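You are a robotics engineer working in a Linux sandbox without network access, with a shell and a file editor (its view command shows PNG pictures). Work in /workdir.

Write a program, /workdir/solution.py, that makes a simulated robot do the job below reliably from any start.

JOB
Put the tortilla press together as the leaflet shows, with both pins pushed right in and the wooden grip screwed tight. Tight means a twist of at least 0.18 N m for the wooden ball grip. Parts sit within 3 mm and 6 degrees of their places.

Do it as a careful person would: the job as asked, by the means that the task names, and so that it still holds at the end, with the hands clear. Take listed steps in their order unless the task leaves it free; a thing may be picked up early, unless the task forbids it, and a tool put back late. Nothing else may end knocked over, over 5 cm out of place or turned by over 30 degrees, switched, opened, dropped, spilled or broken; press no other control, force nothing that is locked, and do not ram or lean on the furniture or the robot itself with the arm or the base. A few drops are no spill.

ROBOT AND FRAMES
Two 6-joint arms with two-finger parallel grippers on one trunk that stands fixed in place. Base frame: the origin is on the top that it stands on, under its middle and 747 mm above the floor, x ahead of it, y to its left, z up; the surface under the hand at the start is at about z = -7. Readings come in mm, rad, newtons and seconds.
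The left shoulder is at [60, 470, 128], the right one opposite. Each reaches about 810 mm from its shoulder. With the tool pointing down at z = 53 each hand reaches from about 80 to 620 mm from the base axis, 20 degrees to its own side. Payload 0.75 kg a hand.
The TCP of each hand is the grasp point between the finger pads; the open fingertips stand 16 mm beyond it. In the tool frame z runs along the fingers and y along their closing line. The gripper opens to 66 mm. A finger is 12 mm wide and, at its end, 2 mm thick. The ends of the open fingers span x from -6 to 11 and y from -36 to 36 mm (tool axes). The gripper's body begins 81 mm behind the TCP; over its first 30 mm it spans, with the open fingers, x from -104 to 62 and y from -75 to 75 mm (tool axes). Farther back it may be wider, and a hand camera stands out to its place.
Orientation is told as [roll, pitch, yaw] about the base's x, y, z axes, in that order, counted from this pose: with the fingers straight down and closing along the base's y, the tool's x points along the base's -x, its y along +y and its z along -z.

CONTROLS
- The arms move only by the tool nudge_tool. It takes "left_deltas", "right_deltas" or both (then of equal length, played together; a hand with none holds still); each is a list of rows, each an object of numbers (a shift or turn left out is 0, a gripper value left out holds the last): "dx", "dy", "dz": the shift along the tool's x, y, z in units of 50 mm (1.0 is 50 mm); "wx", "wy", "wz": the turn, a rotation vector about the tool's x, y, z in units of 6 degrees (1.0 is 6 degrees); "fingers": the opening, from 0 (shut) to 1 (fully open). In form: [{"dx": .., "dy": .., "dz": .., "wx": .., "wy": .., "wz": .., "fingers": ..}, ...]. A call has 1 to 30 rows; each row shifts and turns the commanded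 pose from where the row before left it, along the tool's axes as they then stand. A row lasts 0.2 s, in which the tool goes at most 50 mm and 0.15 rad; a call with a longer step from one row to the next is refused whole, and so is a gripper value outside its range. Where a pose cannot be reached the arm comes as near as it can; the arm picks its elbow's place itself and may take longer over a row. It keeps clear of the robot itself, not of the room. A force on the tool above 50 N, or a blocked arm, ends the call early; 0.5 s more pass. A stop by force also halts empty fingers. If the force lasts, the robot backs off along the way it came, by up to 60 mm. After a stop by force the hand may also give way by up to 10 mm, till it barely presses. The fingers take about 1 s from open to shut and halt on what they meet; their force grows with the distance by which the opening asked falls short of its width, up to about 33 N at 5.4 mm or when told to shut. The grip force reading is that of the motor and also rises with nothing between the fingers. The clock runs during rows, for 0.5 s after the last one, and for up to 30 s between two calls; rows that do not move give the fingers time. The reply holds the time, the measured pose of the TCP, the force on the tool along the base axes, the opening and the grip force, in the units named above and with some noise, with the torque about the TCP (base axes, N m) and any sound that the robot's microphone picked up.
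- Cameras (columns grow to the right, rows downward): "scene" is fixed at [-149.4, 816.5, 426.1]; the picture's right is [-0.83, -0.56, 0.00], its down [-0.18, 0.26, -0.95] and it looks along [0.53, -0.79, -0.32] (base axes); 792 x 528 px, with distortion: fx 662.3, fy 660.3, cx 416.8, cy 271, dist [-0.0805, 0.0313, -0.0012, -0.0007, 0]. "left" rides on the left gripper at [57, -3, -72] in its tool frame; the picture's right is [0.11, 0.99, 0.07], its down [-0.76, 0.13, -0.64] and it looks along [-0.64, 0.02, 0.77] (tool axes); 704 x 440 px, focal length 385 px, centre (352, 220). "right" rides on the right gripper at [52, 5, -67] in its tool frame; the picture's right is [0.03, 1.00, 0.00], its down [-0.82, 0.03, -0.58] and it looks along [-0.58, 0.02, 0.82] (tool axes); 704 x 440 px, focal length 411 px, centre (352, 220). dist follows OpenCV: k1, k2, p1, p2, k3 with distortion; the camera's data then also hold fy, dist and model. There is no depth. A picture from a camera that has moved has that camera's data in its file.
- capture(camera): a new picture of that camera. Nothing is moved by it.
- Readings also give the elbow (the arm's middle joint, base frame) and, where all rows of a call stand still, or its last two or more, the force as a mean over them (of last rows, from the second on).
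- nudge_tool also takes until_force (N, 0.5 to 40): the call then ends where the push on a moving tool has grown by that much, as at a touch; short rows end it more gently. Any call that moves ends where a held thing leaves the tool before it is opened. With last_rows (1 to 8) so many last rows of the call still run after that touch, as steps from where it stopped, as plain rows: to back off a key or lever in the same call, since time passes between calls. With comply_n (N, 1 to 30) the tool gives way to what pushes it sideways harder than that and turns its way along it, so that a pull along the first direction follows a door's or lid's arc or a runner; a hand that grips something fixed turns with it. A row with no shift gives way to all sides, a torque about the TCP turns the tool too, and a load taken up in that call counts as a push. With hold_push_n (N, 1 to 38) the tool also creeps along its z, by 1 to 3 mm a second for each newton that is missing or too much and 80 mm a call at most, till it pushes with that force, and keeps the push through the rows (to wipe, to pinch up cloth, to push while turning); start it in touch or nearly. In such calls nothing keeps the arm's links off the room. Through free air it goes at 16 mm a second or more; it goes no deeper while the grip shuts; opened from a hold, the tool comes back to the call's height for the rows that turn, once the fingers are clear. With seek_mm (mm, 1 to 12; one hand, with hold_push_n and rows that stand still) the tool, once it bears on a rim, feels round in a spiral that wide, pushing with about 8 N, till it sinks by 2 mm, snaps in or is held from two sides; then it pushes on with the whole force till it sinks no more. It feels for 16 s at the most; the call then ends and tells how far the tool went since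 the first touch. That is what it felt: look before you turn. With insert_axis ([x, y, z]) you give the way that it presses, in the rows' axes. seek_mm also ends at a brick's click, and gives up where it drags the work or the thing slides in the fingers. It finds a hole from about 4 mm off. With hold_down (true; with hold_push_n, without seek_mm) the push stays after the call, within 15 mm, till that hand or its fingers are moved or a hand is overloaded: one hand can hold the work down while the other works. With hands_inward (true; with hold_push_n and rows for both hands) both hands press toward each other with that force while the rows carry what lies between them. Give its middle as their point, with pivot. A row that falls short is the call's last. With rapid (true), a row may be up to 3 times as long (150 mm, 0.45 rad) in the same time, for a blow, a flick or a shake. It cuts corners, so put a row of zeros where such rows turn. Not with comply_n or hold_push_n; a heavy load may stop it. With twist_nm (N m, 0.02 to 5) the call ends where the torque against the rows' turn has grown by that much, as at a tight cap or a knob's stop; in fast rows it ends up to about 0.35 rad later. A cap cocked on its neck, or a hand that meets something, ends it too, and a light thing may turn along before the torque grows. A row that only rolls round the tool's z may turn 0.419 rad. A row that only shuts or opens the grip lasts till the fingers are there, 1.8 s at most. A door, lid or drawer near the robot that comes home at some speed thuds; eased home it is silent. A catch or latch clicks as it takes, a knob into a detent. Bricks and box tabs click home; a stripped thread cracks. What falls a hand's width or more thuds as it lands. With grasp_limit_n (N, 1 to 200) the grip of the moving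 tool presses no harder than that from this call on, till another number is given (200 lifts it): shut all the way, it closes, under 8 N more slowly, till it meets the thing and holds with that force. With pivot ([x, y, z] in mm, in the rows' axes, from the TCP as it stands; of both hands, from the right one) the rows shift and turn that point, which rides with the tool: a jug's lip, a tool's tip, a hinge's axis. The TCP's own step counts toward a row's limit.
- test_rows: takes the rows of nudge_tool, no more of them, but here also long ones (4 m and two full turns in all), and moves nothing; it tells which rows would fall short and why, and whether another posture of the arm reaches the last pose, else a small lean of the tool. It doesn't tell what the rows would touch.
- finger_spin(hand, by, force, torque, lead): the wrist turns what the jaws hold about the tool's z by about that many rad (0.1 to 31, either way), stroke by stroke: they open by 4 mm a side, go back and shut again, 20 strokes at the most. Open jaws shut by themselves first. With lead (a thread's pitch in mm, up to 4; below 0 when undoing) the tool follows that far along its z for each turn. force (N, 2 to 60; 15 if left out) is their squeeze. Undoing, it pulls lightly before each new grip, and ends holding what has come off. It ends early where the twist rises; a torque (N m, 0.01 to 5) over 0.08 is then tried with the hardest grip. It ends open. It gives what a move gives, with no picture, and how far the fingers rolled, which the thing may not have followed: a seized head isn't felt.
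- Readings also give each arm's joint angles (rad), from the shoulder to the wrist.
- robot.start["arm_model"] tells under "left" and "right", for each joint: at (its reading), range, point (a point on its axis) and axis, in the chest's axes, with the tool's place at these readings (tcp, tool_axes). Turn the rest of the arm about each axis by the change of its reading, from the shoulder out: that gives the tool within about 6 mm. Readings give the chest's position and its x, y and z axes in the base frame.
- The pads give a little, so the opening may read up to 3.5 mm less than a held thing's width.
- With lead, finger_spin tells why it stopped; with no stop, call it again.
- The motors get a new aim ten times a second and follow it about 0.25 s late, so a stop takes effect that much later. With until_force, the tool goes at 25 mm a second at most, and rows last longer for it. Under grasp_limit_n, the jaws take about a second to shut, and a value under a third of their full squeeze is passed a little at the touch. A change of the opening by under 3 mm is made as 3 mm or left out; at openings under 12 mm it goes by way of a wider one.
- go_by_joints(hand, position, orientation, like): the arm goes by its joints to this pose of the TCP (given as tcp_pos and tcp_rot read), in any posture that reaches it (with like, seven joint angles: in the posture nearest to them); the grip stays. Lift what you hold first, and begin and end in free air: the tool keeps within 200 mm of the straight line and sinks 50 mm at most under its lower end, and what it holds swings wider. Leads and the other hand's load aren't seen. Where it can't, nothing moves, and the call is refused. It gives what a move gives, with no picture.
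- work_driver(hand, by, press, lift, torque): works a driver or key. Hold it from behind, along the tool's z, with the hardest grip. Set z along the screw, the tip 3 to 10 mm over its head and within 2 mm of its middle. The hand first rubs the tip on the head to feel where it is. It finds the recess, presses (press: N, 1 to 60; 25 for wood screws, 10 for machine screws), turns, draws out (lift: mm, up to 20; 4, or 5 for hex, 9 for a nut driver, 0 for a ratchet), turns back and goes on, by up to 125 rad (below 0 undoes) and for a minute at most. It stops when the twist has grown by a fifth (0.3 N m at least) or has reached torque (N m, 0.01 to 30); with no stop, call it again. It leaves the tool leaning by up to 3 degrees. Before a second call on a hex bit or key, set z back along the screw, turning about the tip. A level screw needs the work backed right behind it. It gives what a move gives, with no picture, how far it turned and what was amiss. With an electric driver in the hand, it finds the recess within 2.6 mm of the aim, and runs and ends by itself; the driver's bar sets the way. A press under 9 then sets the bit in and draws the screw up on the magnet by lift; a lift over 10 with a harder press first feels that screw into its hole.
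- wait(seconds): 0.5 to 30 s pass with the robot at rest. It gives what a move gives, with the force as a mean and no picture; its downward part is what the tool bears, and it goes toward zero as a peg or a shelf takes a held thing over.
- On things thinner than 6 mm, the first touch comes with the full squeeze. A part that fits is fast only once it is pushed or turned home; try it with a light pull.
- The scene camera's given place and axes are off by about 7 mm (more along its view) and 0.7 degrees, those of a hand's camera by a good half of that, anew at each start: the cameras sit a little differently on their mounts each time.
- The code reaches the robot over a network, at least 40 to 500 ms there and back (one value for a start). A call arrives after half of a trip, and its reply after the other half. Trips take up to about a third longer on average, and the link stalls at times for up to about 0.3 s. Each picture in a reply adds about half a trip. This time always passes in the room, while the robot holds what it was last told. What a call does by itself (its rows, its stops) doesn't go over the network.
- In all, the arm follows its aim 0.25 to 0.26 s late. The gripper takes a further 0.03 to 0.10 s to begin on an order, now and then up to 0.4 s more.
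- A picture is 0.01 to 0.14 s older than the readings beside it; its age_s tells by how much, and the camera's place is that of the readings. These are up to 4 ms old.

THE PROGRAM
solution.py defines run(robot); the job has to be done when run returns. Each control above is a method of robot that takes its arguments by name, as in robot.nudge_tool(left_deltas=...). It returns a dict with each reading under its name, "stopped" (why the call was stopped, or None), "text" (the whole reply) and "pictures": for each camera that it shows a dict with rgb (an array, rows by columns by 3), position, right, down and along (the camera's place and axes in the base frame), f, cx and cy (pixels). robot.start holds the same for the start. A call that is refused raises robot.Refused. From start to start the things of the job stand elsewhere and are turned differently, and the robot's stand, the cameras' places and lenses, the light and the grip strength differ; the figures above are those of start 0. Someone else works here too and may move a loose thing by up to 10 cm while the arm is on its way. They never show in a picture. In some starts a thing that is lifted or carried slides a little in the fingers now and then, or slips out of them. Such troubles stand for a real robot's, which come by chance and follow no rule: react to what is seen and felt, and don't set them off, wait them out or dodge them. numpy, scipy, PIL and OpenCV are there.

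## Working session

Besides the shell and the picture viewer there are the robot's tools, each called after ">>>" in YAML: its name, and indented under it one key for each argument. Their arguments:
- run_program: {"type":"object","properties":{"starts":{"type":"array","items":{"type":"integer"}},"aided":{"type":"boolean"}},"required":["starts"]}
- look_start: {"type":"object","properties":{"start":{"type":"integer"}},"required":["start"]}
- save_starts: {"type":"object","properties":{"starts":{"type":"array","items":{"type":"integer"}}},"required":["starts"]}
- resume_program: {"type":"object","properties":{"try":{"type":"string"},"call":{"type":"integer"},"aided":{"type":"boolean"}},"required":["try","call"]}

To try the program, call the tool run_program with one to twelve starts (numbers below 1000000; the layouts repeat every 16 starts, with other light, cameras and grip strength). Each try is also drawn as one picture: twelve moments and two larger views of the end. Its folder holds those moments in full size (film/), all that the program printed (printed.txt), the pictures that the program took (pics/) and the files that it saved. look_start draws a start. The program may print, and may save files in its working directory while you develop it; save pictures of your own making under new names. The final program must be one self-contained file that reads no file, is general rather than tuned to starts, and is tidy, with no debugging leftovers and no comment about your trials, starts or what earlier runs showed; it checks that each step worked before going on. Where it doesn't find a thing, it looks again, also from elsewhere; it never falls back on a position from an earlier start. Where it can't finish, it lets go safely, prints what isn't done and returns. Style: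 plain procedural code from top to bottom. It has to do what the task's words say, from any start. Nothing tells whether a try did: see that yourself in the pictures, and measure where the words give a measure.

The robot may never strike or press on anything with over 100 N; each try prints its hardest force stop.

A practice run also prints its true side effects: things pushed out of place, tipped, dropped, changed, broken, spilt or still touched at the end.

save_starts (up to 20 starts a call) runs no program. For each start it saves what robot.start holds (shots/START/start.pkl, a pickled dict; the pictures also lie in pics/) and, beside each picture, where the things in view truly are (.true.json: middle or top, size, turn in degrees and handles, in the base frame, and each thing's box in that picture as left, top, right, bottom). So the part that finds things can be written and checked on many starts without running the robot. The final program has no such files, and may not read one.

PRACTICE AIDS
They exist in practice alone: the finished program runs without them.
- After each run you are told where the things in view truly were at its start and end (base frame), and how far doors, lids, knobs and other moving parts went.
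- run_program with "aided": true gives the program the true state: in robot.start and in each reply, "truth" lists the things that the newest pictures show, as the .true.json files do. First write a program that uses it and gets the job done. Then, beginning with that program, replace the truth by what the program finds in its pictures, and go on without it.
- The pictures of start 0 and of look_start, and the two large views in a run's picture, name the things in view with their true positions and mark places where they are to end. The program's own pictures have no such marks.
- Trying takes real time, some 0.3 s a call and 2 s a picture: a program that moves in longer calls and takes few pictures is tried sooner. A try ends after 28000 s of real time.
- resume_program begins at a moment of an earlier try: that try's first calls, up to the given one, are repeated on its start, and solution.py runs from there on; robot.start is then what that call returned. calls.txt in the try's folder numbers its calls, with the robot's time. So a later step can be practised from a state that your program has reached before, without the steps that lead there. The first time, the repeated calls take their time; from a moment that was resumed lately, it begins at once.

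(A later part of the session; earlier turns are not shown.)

View /workdir/runs/076_start433/film.png

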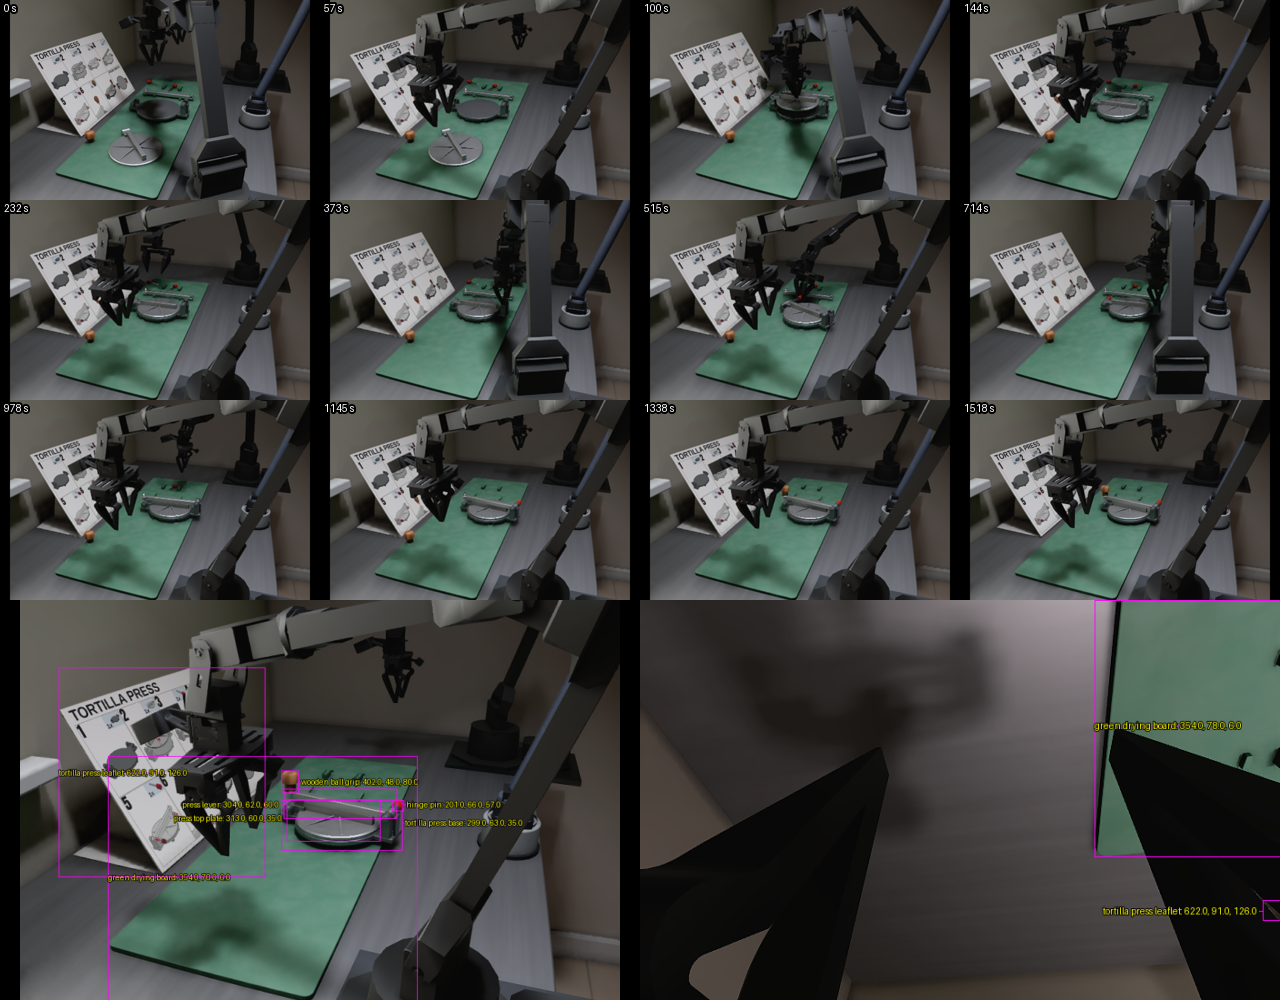

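```bash
cd /workdir; sed -n 520,700p solution.py
```

```text
def likely_changes(shot, name, points, tangents, limit):
    """Searches what the filter deems possible, within about limit pixels, for changes that put
    the model on edges."""
    skip = max(1, len(points) // 130)
    pixels, normals, motion = predict(shot, name, W["est"], points[::skip], tangents[::skip])
    values, vectors = np.linalg.eigh(W["cov"])
    root = vectors * np.sqrt(values.clip(0))
    modes, sizes, directions = np.linalg.svd(motion.reshape(-1, STATES) @ root, full_matrices=False)
    modes, sizes = np.float32(modes[:, :7] * sizes[:7]), sizes[:7] / np.sqrt(len(pixels)) + 1e-6
    if sizes[0] < 1.5:
        return [np.zeros(STATES)]
    random = np.random.default_rng(0)
    kept, width = np.zeros((1, 7)), np.where(sizes > 1.5, np.minimum(1.3, limit / sizes), 0.3)
    for reach in [r for r in (8, 4) if min(sizes[0], limit) > 1.5 * r] + [2, 2, 1]:
        tried = np.repeat(kept, 3000 // len(kept), 0)
        tried = np.vstack([kept, tried + width * random.standard_normal(tried.shape)])
        moved = np.float32(pixels) + (np.float32(tried) @ modes.T).reshape(len(tried), -1, 2)
        score = edge_score(*edge_maps(shot, reach, name in PARTS), moved, normals)
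        kept = tried[np.argsort(0.002 * (tried ** 2).sum(1) - score)[:60]]
        width = np.minimum(0.7, 0.6 * reach / sizes)
    return [root @ directions[:7].T @ kept[0]] + ([np.zeros(STATES)] if sizes[0] < 8 else [])


def fit(shot, name, limit=40):
    """Fits a part to a picture. Gives the quality (0 to 1), the new estimates and covariance."""
    best = 0.0, W["est"], W["cov"]
    edges = in_sight(shot, name, W["est"])
    if len(edges[0]) < (50 if name == "base" else 15):
        return best
    for change in likely_changes(shot, name, *edges, limit):
        for step, blur in enumerate((2.5, 2.0, 1.5, 1.5, 1.2, 1.2)):
            est = corrected(W["est"], change)
            if step % 3 == 0:
                edges = in_sight(shot, name, est)
            if len(edges[0]) < 15:
                break
            pixels, normals, motion = predict(shot, name, est, *edges)
            offsets, sure, strength = nearest_edges(shot, pixels, normals, blur)
            jacobian = np.einsum("ij,ijk->ik", normals, motion)
            weight = sure / blur ** 2 * min(0.6, 90 / len(sure))
            change, cov = weigh(jacobian, offsets + jacobian @ change, weight)
        else:
            if strength.mean() > best[0]:
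                best = float(strength.mean()), corrected(W["est"], change), cov
    return best


GOOD_FIT = 0.18


def see(shot, name, limit=40):
    """Updates the filter if the part shows in the picture about where it is thought to be."""
    quality, est, cov = fit(shot, name, limit)
    if quality > GOOD_FIT:
        W["est"], W["cov"] = est, cov
    return quality > GOOD_FIT


# ---------------------------------------------------------------- finding the parts

GREEN = np.array([-0.7, -0.3])
CELL = 2.5
GRID = np.dstack(np.meshgrid(np.arange(70, 640, CELL), np.arange(-620, 660, CELL), 0, indexing="ij"))
COLOUR = {"base": "not green", "plate": "not green", "lever": "not green", "grip": "wood",
          "first pin": "red", "second pin": "red"}
MIDDLE = {"base": 18 * Z, "plate": 5 * Z, "lever": BAR_MIDDLE, "grip": 23 * Z,
          "first pin": ZERO, "second pin": ZERO}
# How a part may rest: its tilt about its y in degrees, the height of its middle over the board,
# and how many of its headings look alike from afar.
RESTS = {"base": [(0, 18, 2)], "plate": [(0, 5, 1)], "first pin": [(0, 10, 1)], "second pin": [(0, 10, 1)],
         "lever": [(0, 10, 2), (90, 3, 2), (-90, 3, 2), (132, 11, 2), (-132, 11, 2), (180, 14, 2)],
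         "grip": [(0, 21, 1), (180, 10, 1), (85, 12, 8), (130, 12, 8)]}
ROLLS_ON_BASE = {"plate": (0,), "lever": (0, 0.6, -0.6)}
SLANT = {"base": 0.002, "plate": 0.02, "lever": 0.04, "grip": (0.1, 0.1, 0),
         "first pin": (0, 0.2, 0), "second pin": (0, 0.2, 0)}
TWIN = {"first pin": "second pin", "second pin": "first pin", "lever": "plate"}


def ground():
    return where("base")[2, 3] if "base" in W["est"] else 4.0


def middle(name):
    return spot(name, MIDDLE[name])


def learn_colours(hand, shots):
    """Notes how grey and the board's green look to this camera."""
    tints = np.vstack([shot["tint"][(shot["free"] > 0) & (shot["rgb"][..., 1] > 50)][::20]
                       for shot in shots])
    greenness = (tints @ GREEN).clip(-0.25, 0.6)
    divide = np.percentile(greenness, (10, 95)).mean()
    for _ in range(6):
        grey = greenness < divide
        divide = 0.55 * np.median(greenness[grey]) + 0.45 * np.median(greenness[~grey])
    W["colours"][hand] = np.median(tints[grey], 0), divide


def coloured(shot, colour):
    grey, divide = W["colours"][shot["hand"]]
    red, blue = np.moveaxis(shot["tint"] - grey, 2, 0)
    if colour == "red":
        return (red > 0.4) & (red - blue > 0.35)
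    if colour == "wood":
        return (red > 0.12) & (red - blue > 0.3) & (blue < -0.5 * red)
    return (shot["tint"] @ GREEN > divide) == (colour == "green")


def camera_of(shot):
    return place(shot["hand"] + " camera", W["est"], shot["joints"])[0]


def from_above(shot, image, height):
    """The image as it would lie on a level plane; zero where the camera doesn't see well."""
    camera = camera_of(shot)
    near = np.linalg.norm(GRID - camera[:3, 3], axis=2) < 1.8 * camera[2, 3] + 30
    return sample(np.float32(image) * shot["free"], project(shot, camera, GRID + height * Z)) * near


def find_board(shots):
    """The green board's middle, with x toward the leaflet, and its half width and length."""
    votes = sum(from_above(shot, coloured(shot, "green") - 0.4, ground()) for shot in shots)
    green = cv2.morphologyEx(np.uint8(votes > 0), cv2.MORPH_OPEN, np.ones((9, 9), np.uint8))
    patches = cv2.connectedComponents(green)[1]
    board = (green > 0) & (np.bincount(patches.ravel())[patches] > 1500)
    if board.sum() < 5000:
        raise Setback("the green board isn't in sight")
    centre, sides, angle = cv2.minAreaRect(np.float32(GRID[board][:, :2]))
    across = np.arctan(np.tan((angle + 90 * (sides[0] > sides[1])) * DEG))
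    W["board"], W["board size"] = pose((*centre, 0), across * Z), np.sort(sides) / 2


def footprint(name, T, points):
    """Which of the points lie straight below the part when it has that pose."""
    below = points.reshape(-1, 3) * [1, 1, 0] - 200 * Z
    return behind(name, T, T[:3, 3] + 1e5 * Z, below).reshape(points.shape[:-1])


def resting(name, at, yaw, tilt, height):
    return (pose((*at[:2], ground() + height * size()), yaw * Z) @ turn(tilt * DEG * Y)
            @ pose(-size() * MIDDLE[name]))


def mistaken(name):
    """Whether the part would lie inside another one that looks like it, or the lever on nothing."""
    if name == "lever" and "base" in W["est"] and length(middle(name) - middle("base")) > 110:
        lowest = min(spot(name, end)[2] for end in (ZERO, 2 * BAR_MIDDLE))
        if not -15 < lowest - ground() < 30:
            return True
    if TWIN.get(name) not in W["est"]:
        return False
    point = apply(inv(where(TWIN[name])), middle(name)) / size()
    return hidden(SHAPES[TWIN[name]]["hulls"], point, point[None], 3)[0]


def standing_out(shot):
    """Where the picture differs from its wider surroundings, as on a slim thing on any ground."""
    around = np.float32(cv2.medianBlur(np.ascontiguousarray(shot["rgb"]), 71))
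    return (abs(shot["rgb"] - around) / (around + 14)).max(2) > 0.13


def outline_matches(shot, name):
    """Places and turns at which the part's colour and outline show, each with its score."""
    height = ground() + RESTS[name][0][1]
    solid = coloured(shot, "not green") - 0.5
    solid = from_above(shot, 0.5 * solid + standing_out(shot) if name == "lever" else solid, height)
    colour = cv2.GaussianBlur(from_above(shot, coloured(shot, COLOUR[name]), height), (0, 0), 2)
    allowed = (colour > 0.35) & (apply(inv(W["board"]), GRID)[..., 0] < W["board size"][0] + 12)
    if name in PINS and TWIN[name] in W["est"]:
        eye = camera_of(shot)[:3, 3]
        rays = unit(GRID + height * Z - eye)
        allowed &= np.linalg.norm(np.cross(rays, middle(TWIN[name]) - eye), axis=2) > 14
    if not allowed.any():
        return []
    half = 54
    cells = CELL * np.dstack(np.mgrid[-half:half + 1, -half:half + 1, 0:1])
    template = np.float32(footprint(name, resting(name, ZERO, 0, 0, 0), cells))
    template = cv2.GaussianBlur(template, (0, 0), 1) - cv2.GaussianBlur(template, (0, 0), 5)
    template /= template.clip(0).sum()
    yaws = [0] if name == "grip" else range(0, 180 if name == "lever" else 360, 5)
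    area = find_objects(np.uint8(solid != 0))[0]
```

```bash
cd /workdir; sed -n 1010,1400p solution.py
```

```text
def aim_camera(hand, target, bearing, dip, distance, room=20):
    """Goes as near to the wished view of target as the arm safely can."""
    changes = [(swing, nod, farther) for swing in range(-180, 180, 15)
               for nod in (0, -12, 12, -24, 24, 36) for farther in (0, -30, 40, 90, 150)
               if 12 * DEG < dip + nod * DEG < 85 * DEG]
    posts, held = in_the_way_of(hand), [name for name, _ in W["held"].values()]
    least_gap = min(14, room_for(hand, where(hand), opening(hand)) + 5)
    for swing, nod, farther in sorted(changes, key=lambda c: length(np.array(c) / (30, 20, 60))):
        goal = view_pose(hand, target, bearing + swing * DEG, dip + nod * DEG, distance + farther)
        sight = np.linspace((goal @ W["est"][hand + " camera"])[:3, 3], target, 12)
        if (joint_margin(hand, goal) > 0.03 and goal[2, 3] > ground() + 55 and room_for(hand, goal) > room
                and gap_to(posts, *arm_balls(hand, goal, 66)) > 25
                and gap_between(sight[:-3], 0, *other_arm(hand)) > 5
                and not any(behind(name, where(name), sight[0], sight[-2:-1])[0] for name in held)
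                and route(hand, goal)[0] > least_gap):
            travel(hand, goal)
            break
    if opening(hand) < 60:
        fingers(hand, 66)


def look(hand, *view):
    aim_camera(hand, *view)
    return snap(hand)


def park(hand):
    goal = pose((300, 400 * SIDE[hand], 170), np.pi * Y)
    if length(where(hand)[:3, 3] - goal[:3, 3]) > 30:
        travel(hand, goal)


# ---------------------------------------------------------------- looking for a part

# Wide views for the left hand, mirrored for the right: x, y, bearing and dip in degrees.
WIDE_VIEWS = ((320, 370, -30, 70), (200, 300, -70, 80), (330, 210, -62, 70), (310, 25, -70, 55))
MORE_VIEWS = ((420, 150, -35, 55), (190, 140, -95, 65), (170, 330, -90, 80), (430, 330, -10, 60),
              (330, 510, 10, 70))


def wide_look(hand, x, y, bearing, dip):
    return look(hand, np.array([x, y * SIDE[hand], 0]), bearing * SIDE[hand] * DEG, dip * DEG, 355)


def glimpse(name, shots):
    """Notes roughly where a part lies, without trusting so small a likeness any further."""
    est, cov = dict(W["est"]), W["cov"].copy()
    if not search(name, shots):
        return False
    T, W["est"], W["cov"] = where(name), est, cov
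    assume(name, T, 10, 0.05)
    return True


def first_sight_of_base(shots):
    """Looks for the base, allowing for wrists that are bent more or less than is thought."""
    for bend, hand in product((0, -0.045, 0.045), HANDS[::-1]):
        W["est"][hand + " joints"][4] += bend
        if search("base", shots[hand]):
            return
        W["est"][hand + " joints"][4] -= bend


def survey():
    """Looks over the whole table with both hands, and learns how their cameras sit."""
    shots = {}
    for hand in HANDS:
        shots[hand] = [wide_look(hand, *view) for view in WIDE_VIEWS]
        for shot in shots[hand]:
            see(shot, hand)
        learn_colours(hand, shots[hand])
        park(hand)
    find_board(shots["left"] + shots["right"])
    first_sight_of_base(shots)
    for name in PARTS[1:]:
        glimpse(name, shots[OWNER[name]])
    for hand in HANDS[::-1]:
        locate("base", hand)
    find_board(shots["left"] + shots["right"])


def look_around(name, hand):
    """Takes wide views until the part shows. Each call goes on with other views than the last."""
    rounds = list(product((hand, OTHER[hand]), (WIDE_VIEWS, MORE_VIEWS)))
    for _ in rounds:
        eye, views = rounds[W["rounds"] % len(rounds)]
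        W["rounds"] += 1
        if eye not in W["held"]:
            park(OTHER[eye])
            if glimpse(name, [wide_look(eye, *view) for view in views]):
                return
    raise Setback(f"the {name} is nowhere to be seen")


def in_hinge(name, shots):
    """Fits a pin on the axis of its hinge, if its red head shows there."""
    guesses = [pin_pose(name, out) for out in range(0, 37, 3)]
    heads = np.array([apply(T, np.outer(range(-12, 13, 3), X)) for T in guesses])
    red = np.min([sample(np.float32(coloured(shot, "red")), project(shot, camera_of(shot), heads)).mean(1)
                  for shot in shots], 0)
    if red.max() < 0.5 or not see_again("base", shots, (1, 1, 0), 0.01):
        return False
    attach(name, "base")
    doubt = (3, 0.4, 0.4), 0.02, "base"
    proof, est, cov = max((try_pose(name, inv(where("base")) @ T, doubt, shots, shots[-1], 15)
                           for T, share in zip(guesses, red) if share > 0.85 * red.max()), key=itemgetter(0))
    if proof > 0:
        W["est"], W["cov"] = est, cov
    return proof > 0


def locate(name, hand):
    """Measures a part's pose from two sides, and follows it if it isn't where it was."""
    found = name in W["est"]
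    for attempt in range(6):
        if not found:
            look_around(name, hand)
        park(OTHER[hand])
        target = middle(name)
        bearing = heading(target - SHOULDER[hand]) + (0, 0.3, 0, -0.3, 0, 0.5)[attempt]
        distance = 240 if name in ("base", "plate") else 195
        shots = [look(hand, target + end * side * where(name)[:3, 1], bearing + side * SIDE[hand] * 35 * DEG,
                      dip * DEG, distance)
                 for side, dip in ((-1, 42), (1, 58)) for end in ((-85, 85) if name == "lever" else (0,))]
        if name == "base":
            loosen(name, (2, 2, 0), 0.02 * Z)
        found = ((name == "base" and all([see(shot, name) for shot in shots]))
                 or (name in PINS and in_hinge(name, shots)) or search(name, shots, True))
        if found and length(middle(name) - target) < 45:
            if np.mean([fit(shot, name)[0] > GOOD_FIT for shot in shots]) > 0.7:
                W["rounds"] = 0
                return shots
            found = attempt % 2 == 0
    raise Setback(f"the {name} can't be made out")


# ---------------------------------------------------------------- taking and laying down

TOWARD_STOP = {"plate": 0.8, "lever": -1.2}  # how far behind its hinge an eye is set down
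LEEWAY = {"plate": (2.5, 3, 2.5), "lever": (3, 3.5, 2.5)}  # how far off its hinge an eye may seem to lie
FAIR_PROOF = 8  # the likeness that the lever has to show; the plate's rib alone gives less
OVER_EARS = 22.2  # how high over its hinge an eye passes clear of the ears
PIN_OF = {"plate": "first pin", "lever": "second pin"}


def seat(name):
    """The pose that a part has in the finished press."""
    if name == "grip":
        T = where("lever") @ pose(size() * (STUD_TOP * Y + BOSS_TOP * Z))
        return T @ turn(heading((inv(T) @ where(name))[:3, 0]) * Z)
    if name in PINS:
        return where("base") @ pose(size() * (HINGE[name] + (EAR_FACE + PIN_SHOULDER) * X), np.pi * Z)
    return where("base") @ pose(size() * (HINGE[name] - EYE[name]))


def miss(name):
    """Where a part's eye, tip or neck is from its place, in the axes that it has there."""
    point = PIN_TIP if name in PINS else EYE.get(name, ZERO)
    return apply(inv(seat(name)), spot(name, point)) - size() * point


def shaft():
    return size() * (PIN_TIP[0] - PIN_SHOULDER)


def between_ears(name):
    return length(miss(name)[1:]) < 14 and length(miss(name)[0]) < 4


def engaged(name, within=7):
    """Whether a pin's tip is in the part's hinge, or the grip's neck over the stud."""
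    if name not in W["est"] or (name == "grip" and "lever" not in W["fitted"]):
        return False
    if name in EYE:
        return between_ears(name) and engaged(PIN_OF[name])
    x, y, z = miss(name).tolist()
    if name in PINS:
        return bool(2.5 - shaft() < x < 8 and abs(y) < within and np.hypot(y, z) < min(9, x + shaft()))
    return bool(np.hypot(x, y) < within and -12 < z < 7)


def grasp(point, yaw, pitch):
    """The tool's pose in a part's axes: from above, leaning back by pitch from the heading yaw."""
    return pose(size() * np.array(point), yaw * DEG * Z) @ turn((180 - pitch) * DEG * Y) @ pose(-PAD)


def grasps_for(name, up):
    """How wide a part is where it is taken from its side up, and the grasps, each with its cost."""
    if name in PINS:
        return 17.8, [(abs(pitch - 24) / 15, grasp(-X, 0, pitch)) for pitch in (8, 16, 24, 30)]
    if name == "lever" and up[2] < 0.7:
        eighths = round(np.arctan2(up[0], up[2]) / (45 * DEG))
        lying = pose(BAR_MIDDLE * Z, eighths * 45 * DEG * Y)
        return (13, 18.2)[eighths % 2], [(abs(pitch) / 30, lying @ grasp((0, 135, 1.5), yaw, pitch))
                                         for yaw in (90, -90) for pitch in (0, 15, -15)]
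    if name in EYE:
        width, point, toward_eye = ((11.2, (0, 6, 18.9), 90) if name == "plate"
                                    else (13.2, (0, 108, -0.5), -90))
        return width, [(abs(pitch) / 30 + (yaw != toward_eye), grasp(point, yaw, pitch))
                       for yaw in (90, -90) for pitch in (0, 15, 30, -15, -30)]
    if up[2] > 0.7:
        return 31.4, [(0, grasp(21 * Z, yaw, 0) @ pose(1.5 * X)) for yaw in range(0, 360, 20)]
    if up[2] < -0.85:
        return 20.4, [(0, turn(np.pi * X) @ grasp(-5 * Z, yaw, 0)) for yaw in range(0, 360, 20)]
    lying = turn(heading(up) * Z) @ pose(3 * Z, np.pi / 2 * Y)
    return 20.4, [(0, lying @ grasp(ZERO, yaw, 0)) for yaw in (0, 180)]


def strain(hand, tool, width, posts):
    """Near zero for a pose that the arm takes with ease, and the more the tighter it gets."""
    above = raised(tool, 40)
    return (30 * max(0, 0.15 - joint_margin(hand, tool, above))
            + 0.2 * max(0, 12 - room_for(hand, tool, width), 12 - gap_to_room(*arm_balls(hand, above, width)))
            + 0.4 * max(0, 3 - gap_to(posts, *arm_balls(hand, tool, width)))
            + 0.02 * abs(joints_for(hand, tool)[5]))


def close_on(name, hand, hold, width, away=Z, gap=7):
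    """Closes the fingers on a part that is so wide, coming from the side away. If a finger lands
    on something next to the part, they come again closer to it; a pin rolls aside for them."""
    width *= size()
    for gaps in ((gap, gap), (gap - 4.5, gap - 4.5), (-2.5, 9), (9, -2.5))[:4 if name in PINS else 2]:
        travel(hand, pose(45 * away) @ where(name) @ hold)
        loosen(name, 1, 0.01 * Z)
        if not see(snap(hand), name):
            raise Setback(f"the {name} is no longer where it was")
        fingers(hand, width + sum(gaps))
        goal = where(name) @ hold @ pose((gaps[0] - gaps[1]) / 2 * Y)
        move(hand, pose(18 * away) @ goal, 8)
        for distance in (15, 10, 5, 0):
            settle(hand, pose(distance * away) @ goal, PAD, 2.5 if distance and min(gaps) > 3 else 1.3, 4)
        if (apply(where(hand), PAD) - apply(goal, PAD)) @ away < 4:
            break
        ease(hand)
    before = inv(where(hand)) @ where(name)
    fingers(hand, 0, grasp_limit_n=200)
    if not -4.5 < opening(hand) - width < 2.5:
        fingers(hand, width + 14)
        if name in EYE and name not in W["fitted"]:
            del W["est"][name]
        raise Setback(f"the fingers have missed the {name}")
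    pad, across = apply(before @ hold, PAD), (before @ hold)[:3, 1]
    return pose(pad * [1, 0, 1], np.cross(across, Y)) @ pose(-pad) @ before


def loosen_in_hand(name, shift, swing):
    """Allows for a held part having slid between the pads, and swung about them."""
    T = inv(W["est"][name]) @ pose(PAD)
    R = T[:3, :3]
    root = (np.block([[R, np.cross(T[:3, 3], R.T).T], [0 * R, R]])
            * [shift, shift / 3, shift, swing / 2, swing, swing / 3])
    W["cov"][SLOT[name], SLOT[name]] += root @ root.T


def note_held(name, hand, in_hand):
    assume(name, in_hand, 0, 0, hand)
    loosen_in_hand(name, 1.5, 0.04)
    W["held"][hand] = name, opening(hand)


def see_held(name, shots):
    """Fits a held part to the pictures, allowing for a bigger slide if a small one won't do."""
    for shift, swing in ((0, 0), (4, 0.15)):
        loosen_in_hand(name, shift, swing)
        if any([see(shot, name) for shot in shots]):
            return True
    return False


def upright(name):
    return name in PINS or name not in W["est"] or bool(where(name)[2, 2] > 0.7)


def taker(name):
    """The hand that picks a part up: its usual one, unless the other is much nearer."""
    if name not in W["est"]:
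        return OWNER[name]
    return min(HANDS, key=lambda hand: length(middle(name) - SHOULDER[hand])
               - (hand == OWNER[name]) * (250 if name in PINS else 40))


def worker(name):
    """The hand that fits a part. One that isn't upright is turned by passing it to the other hand."""
    hand = hand_of(name) or taker(name)
    return hand if upright(name) else OTHER[hand]


def hand_over(name):
    giver, plans = hand_of(name), []
    hand, (width, grasps) = OTHER[giver], grasps_for(name, Z)
    if name != "grip":
        grasps = [(cost + strain(hand, seat(name) @ hold, 30, obstacles(*PARTS)), hold)
                  for cost, hold in grasps]
    for tilt, spin, (cost, hold) in product((45, 90), range(0, 360, 15), grasps):
        T = (pose((290, 0, 250), SIDE[giver] * tilt * DEG * X) @ turn(spin * DEG * Z)
             @ pose(-size() * MIDDLE[name]))
        tools = {giver: tool_for(name, T), hand: T @ hold}
        gap = min(gap_between(*arm_balls(giver, tools[giver], 40), *arm_balls(hand, tools[hand], 40)),
                  *(gap_to_room(*arm_balls(arm, tools[arm] @ pose(-70 * Z), 40)) + 30 for arm in HANDS))
        plans.append((min(gap, 12) / 8 - cost / 2 + sum(
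            8 * min(joint_margin(arm, tool), 0.3) - 0.05 * abs(joints_for(arm, tool)[5])
            for arm, tool in tools.items()), T, hold))
    _, goal, hold = max(plans, key=itemgetter(0))
    move(giver, raised(where(giver), 110), 20)
    travel(name, goal)
    fingers(hand, 66)
    travel(hand, where(name) @ pose(80 * Z) @ hold)
    loosen_in_hand(name, 1, 0.05)
    see_held(name, [snap(eye) for eye in (giver, hand)])
    in_hand = close_on(name, hand, hold, width, where(name)[:3, 2])
    del W["held"][giver]
    note_held(name, hand, in_hand)
    fingers(giver, opening(giver) + 26)
    move(giver, where(giver) @ pose(-70 * Z), 12)
    park(giver)
    see_held(name, [snap(hand)])


def take(name):
    """Grasps a part so that it can be brought to its place, and lifts it if it lies loose."""
    hand = taker(name)
    park(OTHER[hand])
    (width, grasps), posts = grasps_for(name, where(name)[2, :3]), obstacles(name)
    ends = [(where(name), posts)] + [(seat(name), posts[:0])] * (name != "grip" and upright(name))
    hold = min(grasps, key=lambda g: g[0] + sum(strain(hand, T @ g[1], width + 14, near)
                                                for T, near in ends))[1]
    W["taken from"], loose = where(name), not engaged(name)
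    note_held(name, hand, close_on(name, hand, hold, width))
    if loose and not engaged(name):
        move(hand, raised(where(hand), 30), 10)
    see_held(name, [snap(hand)])
    if not upright(name):
        hand_over(name)
    return hand_of(name)


def let_go(hand):
    """Opens the fingers, if they hold a part, and lifts the hand clear."""
    if hand in W["held"]:
        name, width = W["held"].pop(hand)
        attach(name, "base" if engaged(name) else None)
        loosen(name, 2, SLANT[name] + 0.03 * Z)
        fingers(hand, width + 14)
    move(hand, raised(where(hand), 45), 12)


def see_again(name, shots, shift, swing):
    """Fits a part of the press anew, which may have shifted and swung round by about that much."""
    loosen(name, shift, swing * Z)
    return any([see(shot, name) for shot in shots])


def watch(name, shift=0.4, swing=0.015, both=False):
    """Measures the held part and the press, with its hand's camera or with both."""
    hand = hand_of(name)
    loosen_in_hand(name, shift, swing)
    shots = [snap(eye) for eye in ((OTHER[hand], hand) if both else (hand,))]
    held, base = see_held(name, shots), see_again("base", shots, (shift, shift, 0), swing / 3)
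    if name == "lever":
        see(shots[-1], "plate")
    return held and (see_again("lever", shots, 0.2, swing / 2) if name == "grip" else base)


def give_room(name):
    """Draws the free hand back until the robot would let the held part go down to its place."""
    hand = hand_of(name)
    path = [where(hand)] + [raised(pose(8 * aside) @ where(hand), -share * miss(name)[2])
                            for share, aside in product((0, 0.5, 1), (X, Y, -X, -Y))]
    for _ in range(4):
        if "other arm" not in W["robot"].test_rows(**{hand + "_deltas": rows_along(path)})["text"]:
            return
        move(OTHER[hand], where(OTHER[hand]) @ pose(-20 * Z))


def look_on(name, hand, inward):
    """Brings the free hand's camera to where it sees the held part meet the press, looking toward
    the middle of the press by that share."""
    target = spot("base", TALL_HINGE + STUD_TOP * Y if name == "grip" else HINGE[name] + 5 * Z)
    ahead = unit(target - SHOULDER[hand])
    if name == "grip":
        aim_camera(hand, target, heading(ahead), 22 * DEG, 240, 55)
    else:
        aim_camera(hand, target, heading(ahead + inward * unit(middle("base") - target)), 42 * DEG, 210)
    give_room(name)


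def bring(name, offset):
    """Carries the held part to that offset from its place, following the press if it has been moved."""
    eye = OTHER[hand_of(name)]
```

```bash
cd /workdir; sed -n 1400,2050p solution.py | head -330
```

```text
    eye = OTHER[hand_of(name)]
    for _ in range(3):
        travel(name, seat(name) @ offset)
        if name not in PINS:
            look_on(name, eye, -0.3)
        if watch(name, 2, 0.05, name not in PINS):
            return
        locate("base", eye)
        park(eye)
        if awkwardness(base_state()[None], obstacles(*PARTS), name)[0] > 25:
            break
    raise Setback("the base isn't where it was")


def lower_between_ears(name):
    """Brings the held part's eye down between its ears, aiming a little to either side if it lands
    on one. Gives how far aside it went in."""
    eye, over = size() * EYE[name], size() * OVER_EARS
    for aside in (0, 0, -1.4, 1.4, -2.8, 2.8):
        goal = seat(name) @ pose(aside * X)
        move(name, raised(goal, over), 6)
        settle(name, raised(goal, over), eye, (0.5, 1.2, 1.8))
        settle(name, raised(goal, 8), eye, (0.5, 1.2, 3.5), 3)
        watch(name, 0.6, 0.04, True)
        if between_ears(name):
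            return aside
    raise Setback(f"the {name} doesn't go between its ears")


def set_down(name, aside):
    """Lays the held part on the press, with its eye by the stop behind the ears."""
    hand, goal = hand_of(name), seat(name) @ pose(aside * X)
    move(name, raised(goal, 4), 3)
    settle(name, goal @ pose((0, TOWARD_STOP[name], 1.5)), size() * EYE[name], (1.5, 0.7, 1.5), 6)
    ease(hand)
    if name == "lever" and miss(name)[2] < 5.5:
        bear(hand, -3.5 * goal[:3, 1] - 3 * Z)
        ease(hand)
    let_go(hand)


def swung(name, degrees):
    """The plate's or the lever's pose on the base, swung aside at its hinge."""
    return pose(size() * HINGE[name], degrees * DEG * Z) @ pose(-size() * EYE[name])


def lies_right(name, shots, least=FAIR_PROOF):
    """Measures the plate or the lever on the base, where it can swing a little to either side."""
    attach(name, "base")
    guesses = [W["est"][name]] + [swung(name, degrees) for degrees in (-5, -2.5, 0, 2.5, 5)]
    doubt = (1.5, 1.5, 0.5), (0.005, SLANT[name] / 2, 0.018), "base"
    proof, W["est"], W["cov"] = max((try_pose(name, T, doubt, shots, own, 25)
                                     for T, own in product(guesses, shots)), key=itemgetter(0))
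    askew = length(rotation_of(inv(seat(name)) @ where(name)))
    return proof > least and (abs(miss(name)) < LEEWAY[name]).all() and askew < 5 * DEG


def on_top(name):
    """Whether no later part has been fitted yet."""
    return not W["fitted"] & set(STEPS[STEPS.index(name) + 1:])


def inspect_press(hand):
    """Measures the base, and checks that what lies on it without a pin hasn't shifted."""
    shots = locate("base", hand)
    for name in ("lever", "plate"):
        if name in W["fitted"] and not lies_right(name, shots) and on_top(name) and not engaged(name):
            W["fitted"].remove(name)
            raise Setback(f"the {name} has shifted")
    return shots


def lay(name):
    hand = take(name)
    if not engaged(name):
        bring(name, pose((size() * OVER_EARS + 12) * Z))
    look_on(name, OTHER[hand], 0.8)
    watch(name, 0.3, 0.01, True)
    set_down(name, 0 if between_ears(name) else lower_between_ears(name))
    shots = [snap(eye) for eye in (OTHER[hand], hand)]
    see_again("base", shots, 0.3, 0.003)
    if not (lies_right(name, shots, 2 * FAIR_PROOF) or lies_right(name, locate("base", hand))):
        raise Setback(f"the {name} doesn't lie in its place")


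# ---------------------------------------------------------------- making room and reach

# For each step, the point of the base that the hand works at, and how far from its shoulder it may be.
REACH = {"plate": (ZERO, 560), "first pin": (LOW_HINGE + 33 * X, 590), "lever": (ZERO, 560),
         "second pin": (TALL_HINGE + 33 * X, 590), "grip": (TALL_HINGE + STUD_TOP, 547)}
NEAREST = 120  # a hand has room to work from this far ahead of the trunk
FEET_RADIUS = 85


def base_state():
    T = where("base")
    return np.array([*T[:2, 3], heading(T[:3, 0])])


def in_base_axes(states, points):
    """The points' level coordinates in the axes of a base at each of the states (x, y, yaw)."""
    turned = ((points[:, 0] - states[:, :1] + 1j * (points[:, 1] - states[:, 1:2]))
              * np.exp(-1j * states[:, 2:])) / size()
    return turned.real, turned.imag


def crowding(states, posts):
    """By how many mm a base at each of the states is too near to other parts or the board's edge."""
    x, y = in_base_axes(states, posts)
    gap = np.minimum(np.hypot(x, y) - 81, np.hypot(x, abs(y) - 92) - 30).min(1, initial=99)
    beyond = abs(apply(inv(W["board"]), states * [1, 1, 0])[:, :2]) + 95 * size() - W["board size"]
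    return 2 * ((8 - gap).clip(0) + beyond.clip(0).sum(1))


def awkwardness(states, posts, name):
    """By how many mm reach and room fall short for fitting a part. A pin has to go in along the
    arm's reach, where the arm pushes well and gives way sideways. The ears that take the plate
    or the lever must not face away from the hand that looks on."""
    point, reach = REACH[name]
    shoulder = in_base_axes(states, SHOULDER[worker(name)][None])
    x, y = shoulder[0][:, 0] - point[0], shoulder[1][:, 0] - point[1]
    short = (size() * np.hypot(x, y) - reach).clip(0)
    short += (NEAREST - states[:, 0] + size() * point[1] * np.sin(states[:, 2])).clip(0)
    if name in PINS:
        short += 2 * (abs(np.arctan2(y, x)) / DEG - 12).clip(0)
    if name in EYE:
        x, y = in_base_axes(states, SHOULDER[OTHER[worker(name)]][None])
        short += 2 * (abs(np.arctan2(x, y * np.sign(HINGE[name][1])))[:, 0] / DEG - 132).clip(0)
    if name in ("first pin", "grip"):
        turned = states[:, 2] - heading(W["board"][:3, 0])
        ahead = apply(inv(W["board"]), states * [1, 1, 0])[:, 0] - size() * point[1] * np.sin(turned)
        short += 0.7 * (ahead + 30 - W["board size"][0]).clip(0)
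    if name == "first pin":
        x, y = in_base_axes(states, posts[posts[:, 2] > ground() + 12])
        short += np.minimum(45 - abs(x - 68), 28 - abs(y - point[1])).max(1, initial=0)
    return short


def slide_path(change):
    """The base's states along a steady turn about one point, from where it is now."""
    angles = np.linspace(0, change[2] + 1e-6, 9)
    shifts = complex(*change[:2]) * np.expm1(1j * angles) / np.expm1(1j * angles[-1])
    return base_state() + np.c_[shifts.real, shifts.imag, angles]


def skid(changes, handle):
    """By how many mm each slide strays from how the base would trail after the handle by itself.
    That much the fingers have to force, which twists the handle out of them."""
    angles = changes[:, 2] + 1e-6
    pull = changes @ [1, 1j, 0] * 1j * angles / np.expm1(1j * angles) * np.exp(-1j * base_state()[2])
    return (abs(pull.real + FEET_RADIUS ** 2 * angles / handle[1])
            - 0.25 * np.hypot(abs(pull), FEET_RADIUS * angles)).clip(0)


def drawbacks(states, posts, steps):
    return crowding(states, posts) + sum(weight * awkwardness(states, posts, name)
                                         for weight, name in zip((1.5, 0.5, 0.5, 0.5), steps))


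def best_slide(handle, posts, steps):
    changes = np.mgrid[-160:161:10, -200:201:10, -175:180:5].reshape(3, -1).T * [1, 1, DEG]
    effort = 3 * skid(changes, handle) + 0.05 * np.linalg.norm(changes * [1, 1, 80], axis=1)
    likely = np.argsort(effort + drawbacks(base_state() + changes, posts[:0], steps))[:3000]
    costs = effort[likely] + drawbacks(base_state() + changes[likely], posts, steps)
    paths = [(costs[i], slide_path(changes[likely[i]])) for i in np.argsort(costs)[:600]]
    return min(paths, key=lambda path: path[0] + crowding(path[1][1:], posts).max())[1]


def plan_slide(posts, steps, gain):
    """The part, hand, grasp, width and path for the slide that best suits the steps to come, by a
    free pair of ears or by the pinned lever. None if no slide brings that gain."""
    handles = [("base", 49, HINGE[pin] + Z - X) for pin in PINS if not engaged(pin)]
    handles += [("lever", 13.2, np.array([0, 65, 53]))] * engaged("second pin")
    plans = [(drawbacks(base_state()[None], posts, steps)[0] - gain, None)]
    for name, width, handle in handles:
        states = best_slide(handle, posts, steps)
        path = [pose((x, y, ground()), yaw * Z) for x, y, yaw in states]
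        for hand, yaw, pitch in product(HANDS, (90, -90), (0, 20, -20)):
            hold = grasp(handle, yaw, pitch)
            strains = [strain(hand, T @ hold, min(66, width + 20), posts) for T in path]
            flips = abs(np.diff([joints_for(hand, T @ hold)[5] for T in path[:1] + path])) > 2
            costs = drawbacks(states, posts, steps) + 25 * np.maximum.accumulate(strains + 99 * flips) ** 2
            stretch = max(0, length(spot("base", handle) - SHOULDER[hand]) - 530)
            plans += [(costs[end] + (abs(pitch) + stretch + 54 - handle[2]) / 5,
                       (name, hand, hold, width, path[1:end + 1])) for end in range(2, 9)]
    return min(plans, key=itemgetter(0))[1]


def steady_board(hand, path):
    """Presses on a bare spot of the board, well away from the path of the press."""
    x, y, _ = apply(W["board"], (-30, SIDE[hand] * (W["board size"][1] - 70), 0))
    shot = wide_look(hand, x, abs(y), -30, 70)
    plain = shot["tensor"][..., 3] < 4 * np.median(shot["tensor"][..., 3])
    green = np.uint8(from_above(shot, coloured(shot, "green") & plain, ground()) > 0.5)
    bare = CELL * cv2.distanceTransform(cv2.medianBlur(green, 3), cv2.DIST_L2, 5)
    posts, plans = obstacles()[::2], []
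    for i, j in 5 * np.argwhere(bare[::5, ::5] > 12):
        at = GRID[i, j] + ground() * Z
        T = pose(at, heading(at - SHOULDER[hand]) * Z) @ turn(np.pi * Y) @ pose(-FINGERTIP)
        apart = min(length(at - stop[:3, 3]) for stop in path)
        plans.append((2 * min(bare[i, j], 35) + min(gap_to(posts, at[None], 0), 65) + min(apart, 260)
                      - 30 * strain(hand, T, 4, posts) - 0.02 * length(at - SHOULDER[hand]), T))
    if not plans:
        raise Setback("there is no bare spot to hold the board at")
    goal = max(plans, key=itemgetter(0))[1]
    touch_down(hand, goal)
    for newtons in (10, 16, 18):
        press_down(hand, newtons)


def slide_base(name, hand, hold, width, path):
    """Slides the press along the path, by a grasp on the base or on the lever, while the other hand
    holds the board. The lever has to take up the play of its hinge first."""
    hinge = inv(where("base")) @ seat(name) if name == "lever" else np.eye(4)
    hold = inv(hinge) @ hold
    aside = apply(inv(where("base")) @ path[-1] @ hinge, hold[:3, 3])[0]
    grasped = hinge @ turn(-np.clip(aside / 60, -0.08, 0.08) * (name == "lever") * Z) @ hold
    park(hand)
    steady_board(OTHER[hand], path)
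    close_on(name, hand, hold, width)
    for T in path + path[-1:]:
        guide(hand, T @ grasped, 2 * Z, 1.5, 8)
        if abs(opening(hand) - size() * width) > 5:
            break
    ease(hand)
    T = where(hand) @ inv(grasped)
    assume("base", pose((*T[:2, 3], ground()), heading(T[:3, 0]) * Z), (8, 8, 1), SLANT["base"] + 0.08 * Z)
    fingers(hand, size() * width + 20)
    let_go(hand)
    ease(OTHER[hand])
    let_go(OTHER[hand])
    locate("base", hand)
    inspect_press(OTHER[hand])


def make_room(name):
    """Slides the press over the board until the hands have reach and room to fit this part. Before
    the lever covers the last free ears, the steps after it count too. True if a hand had to move."""
    steps = [step for step in STEPS if step not in W["fitted"]]
    loose = [part for part in steps if not engaged(part)
             and not (part in W["est"] and length((middle(part) - middle("base"))[:2]) < 70)]
    for count in range(5):
        if all(awkwardness(base_state()[None], part_points(loose), step)[0] < 12 + 50 * engaged(name)
               for step in steps[:3 if name == "lever" else 1]):
            return count > 0
        for part in EYE:
            if part in loose and part != name and not count:
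                locate(part, taker(part))
        plan = plan_slide(part_points(loose)[::2], steps, 5 + 6 * count)
        if not plan:
            break
        slide_base(*plan)
    return True


def straighten(name, within):
    """Swings the pinned plate or lever into line with the base. False if it is in line already.
    A lever that has slid off the plate's rib is lifted back on to it."""
    point = np.array((0, -25, 24) if name == "plate" else (0, 155, 1.5))
    aside, _, above = apply(inv(seat(name)), spot(name, point)) - size() * point
    if abs(aside) < within:
        return False
    hand, hold = min(product(HANDS, [grasp(point, yaw, 0) for yaw in (90, -90)]),
                     key=lambda g: strain(g[0], where(name) @ g[1], 30, obstacles(*PARTS)))
    park(OTHER[hand])
    in_hand = close_on(name, hand, hold, 14.5, gap=16 if name == "plate" else 7)
    goal = seat(name) @ inv(in_hand)
    if name == "lever" and above < -2:
        for height, sideways in ((4, 40), (4, 2), (1, 2)):
            settle(hand, raised(goal, height), PAD, (4, sideways, 2), 5)
    settle(hand, goal, PAD, (4, 0.5, 4), 8)
    ease(hand)
    fingers(hand, 36)
    let_go(hand)
    assume(name, inv(where("base")) @ seat(name), 1, 0.015, "base")
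    return True


def measure_swings():
    """Measures how plate and lever lie on the base. The rims of plate and base look alike, so both
    hands look across them, and the two parts are fitted together for each swing of the plate."""
    oblique, across, fits = inspect_press("right"), [], []
    for hand in HANDS[::-1]:
        park(OTHER[hand])
        target = spot("base", (-70 * SIDE[hand], 0, 18))
        across.append(look(hand, target, heading(middle("base") - target), 62 * DEG, 260))
    loosen("base", (2, 2, 0), 0.02 * Z)
    shots, est, cov = across + oblique, W["est"], W["cov"]
    for degrees in np.arange(-4.5, 5, 1.5):
        W["est"], W["cov"] = dict(est), cov.copy()
        assume("plate", swung("plate", degrees), (0.7, 0.5, 0.3), (0.003, 0.003, 0.008), "base")
        for shot, name in product(shots, ("plate", "base")):
            see(shot, name)
        fits.append((likeness("plate", shots) + likeness("base", shots), W["est"], W["cov"]))
    _, W["est"], W["cov"] = max(fits, key=itemgetter(0))
    lies_right("lever", across)
    if min(likeness(name, across) for name in PARTS[:3]) <= 0:
        raise Setback("the plate and the lever can't be made out on the base")


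def line_up():
    """Takes up the play of the hinges, so that plate and lever lie along the middle of the base."""
    for within in (1.7, 1.7, 1.7, 1.9, 2.1, 2.3, 2.3):
        measure_swings()
        if not (straighten("lever", 6) or straighten("plate", within) or straighten("lever", 0.85 * within)):
            return
    raise Setback("the plate and the lever don't stay in line")


# ---------------------------------------------------------------- the pins

# Where the free hand may press on the plate, between its ribs; y runs toward the pin's hinge.
HOLD_DOWN_SPOTS = ((-35, 44), (-45, 38), (-52, 14), (-52, -14))


def pin_pose(name, out, roll=0):
    """A pin on its hinge's axis, that far short of being right in."""
    return seat(name) @ pose(-out * X, roll * DEG * X)


def feed(name, depth, aim):
    """Feeds the held pin's tip along a line to that depth. It never draws back to correct the
    aim, since the joints lose their way when they turn back."""
    for _ in range(10):
        x, y, z = miss(name) + shaft() * X - aim
        if x > depth or force(hand_of(name)) @ seat(name)[:3, 0] < -15:
            return
        step = 2.5 if not -5 < x < 0 or max(abs(y), abs(z)) < 0.8 else max(0, -z)
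        settle(name, pin_pose(name, shaft() - x - step) @ pose(aim), size() * PIN_TIP, (0.5, 0.7, 0.7), 1)
```

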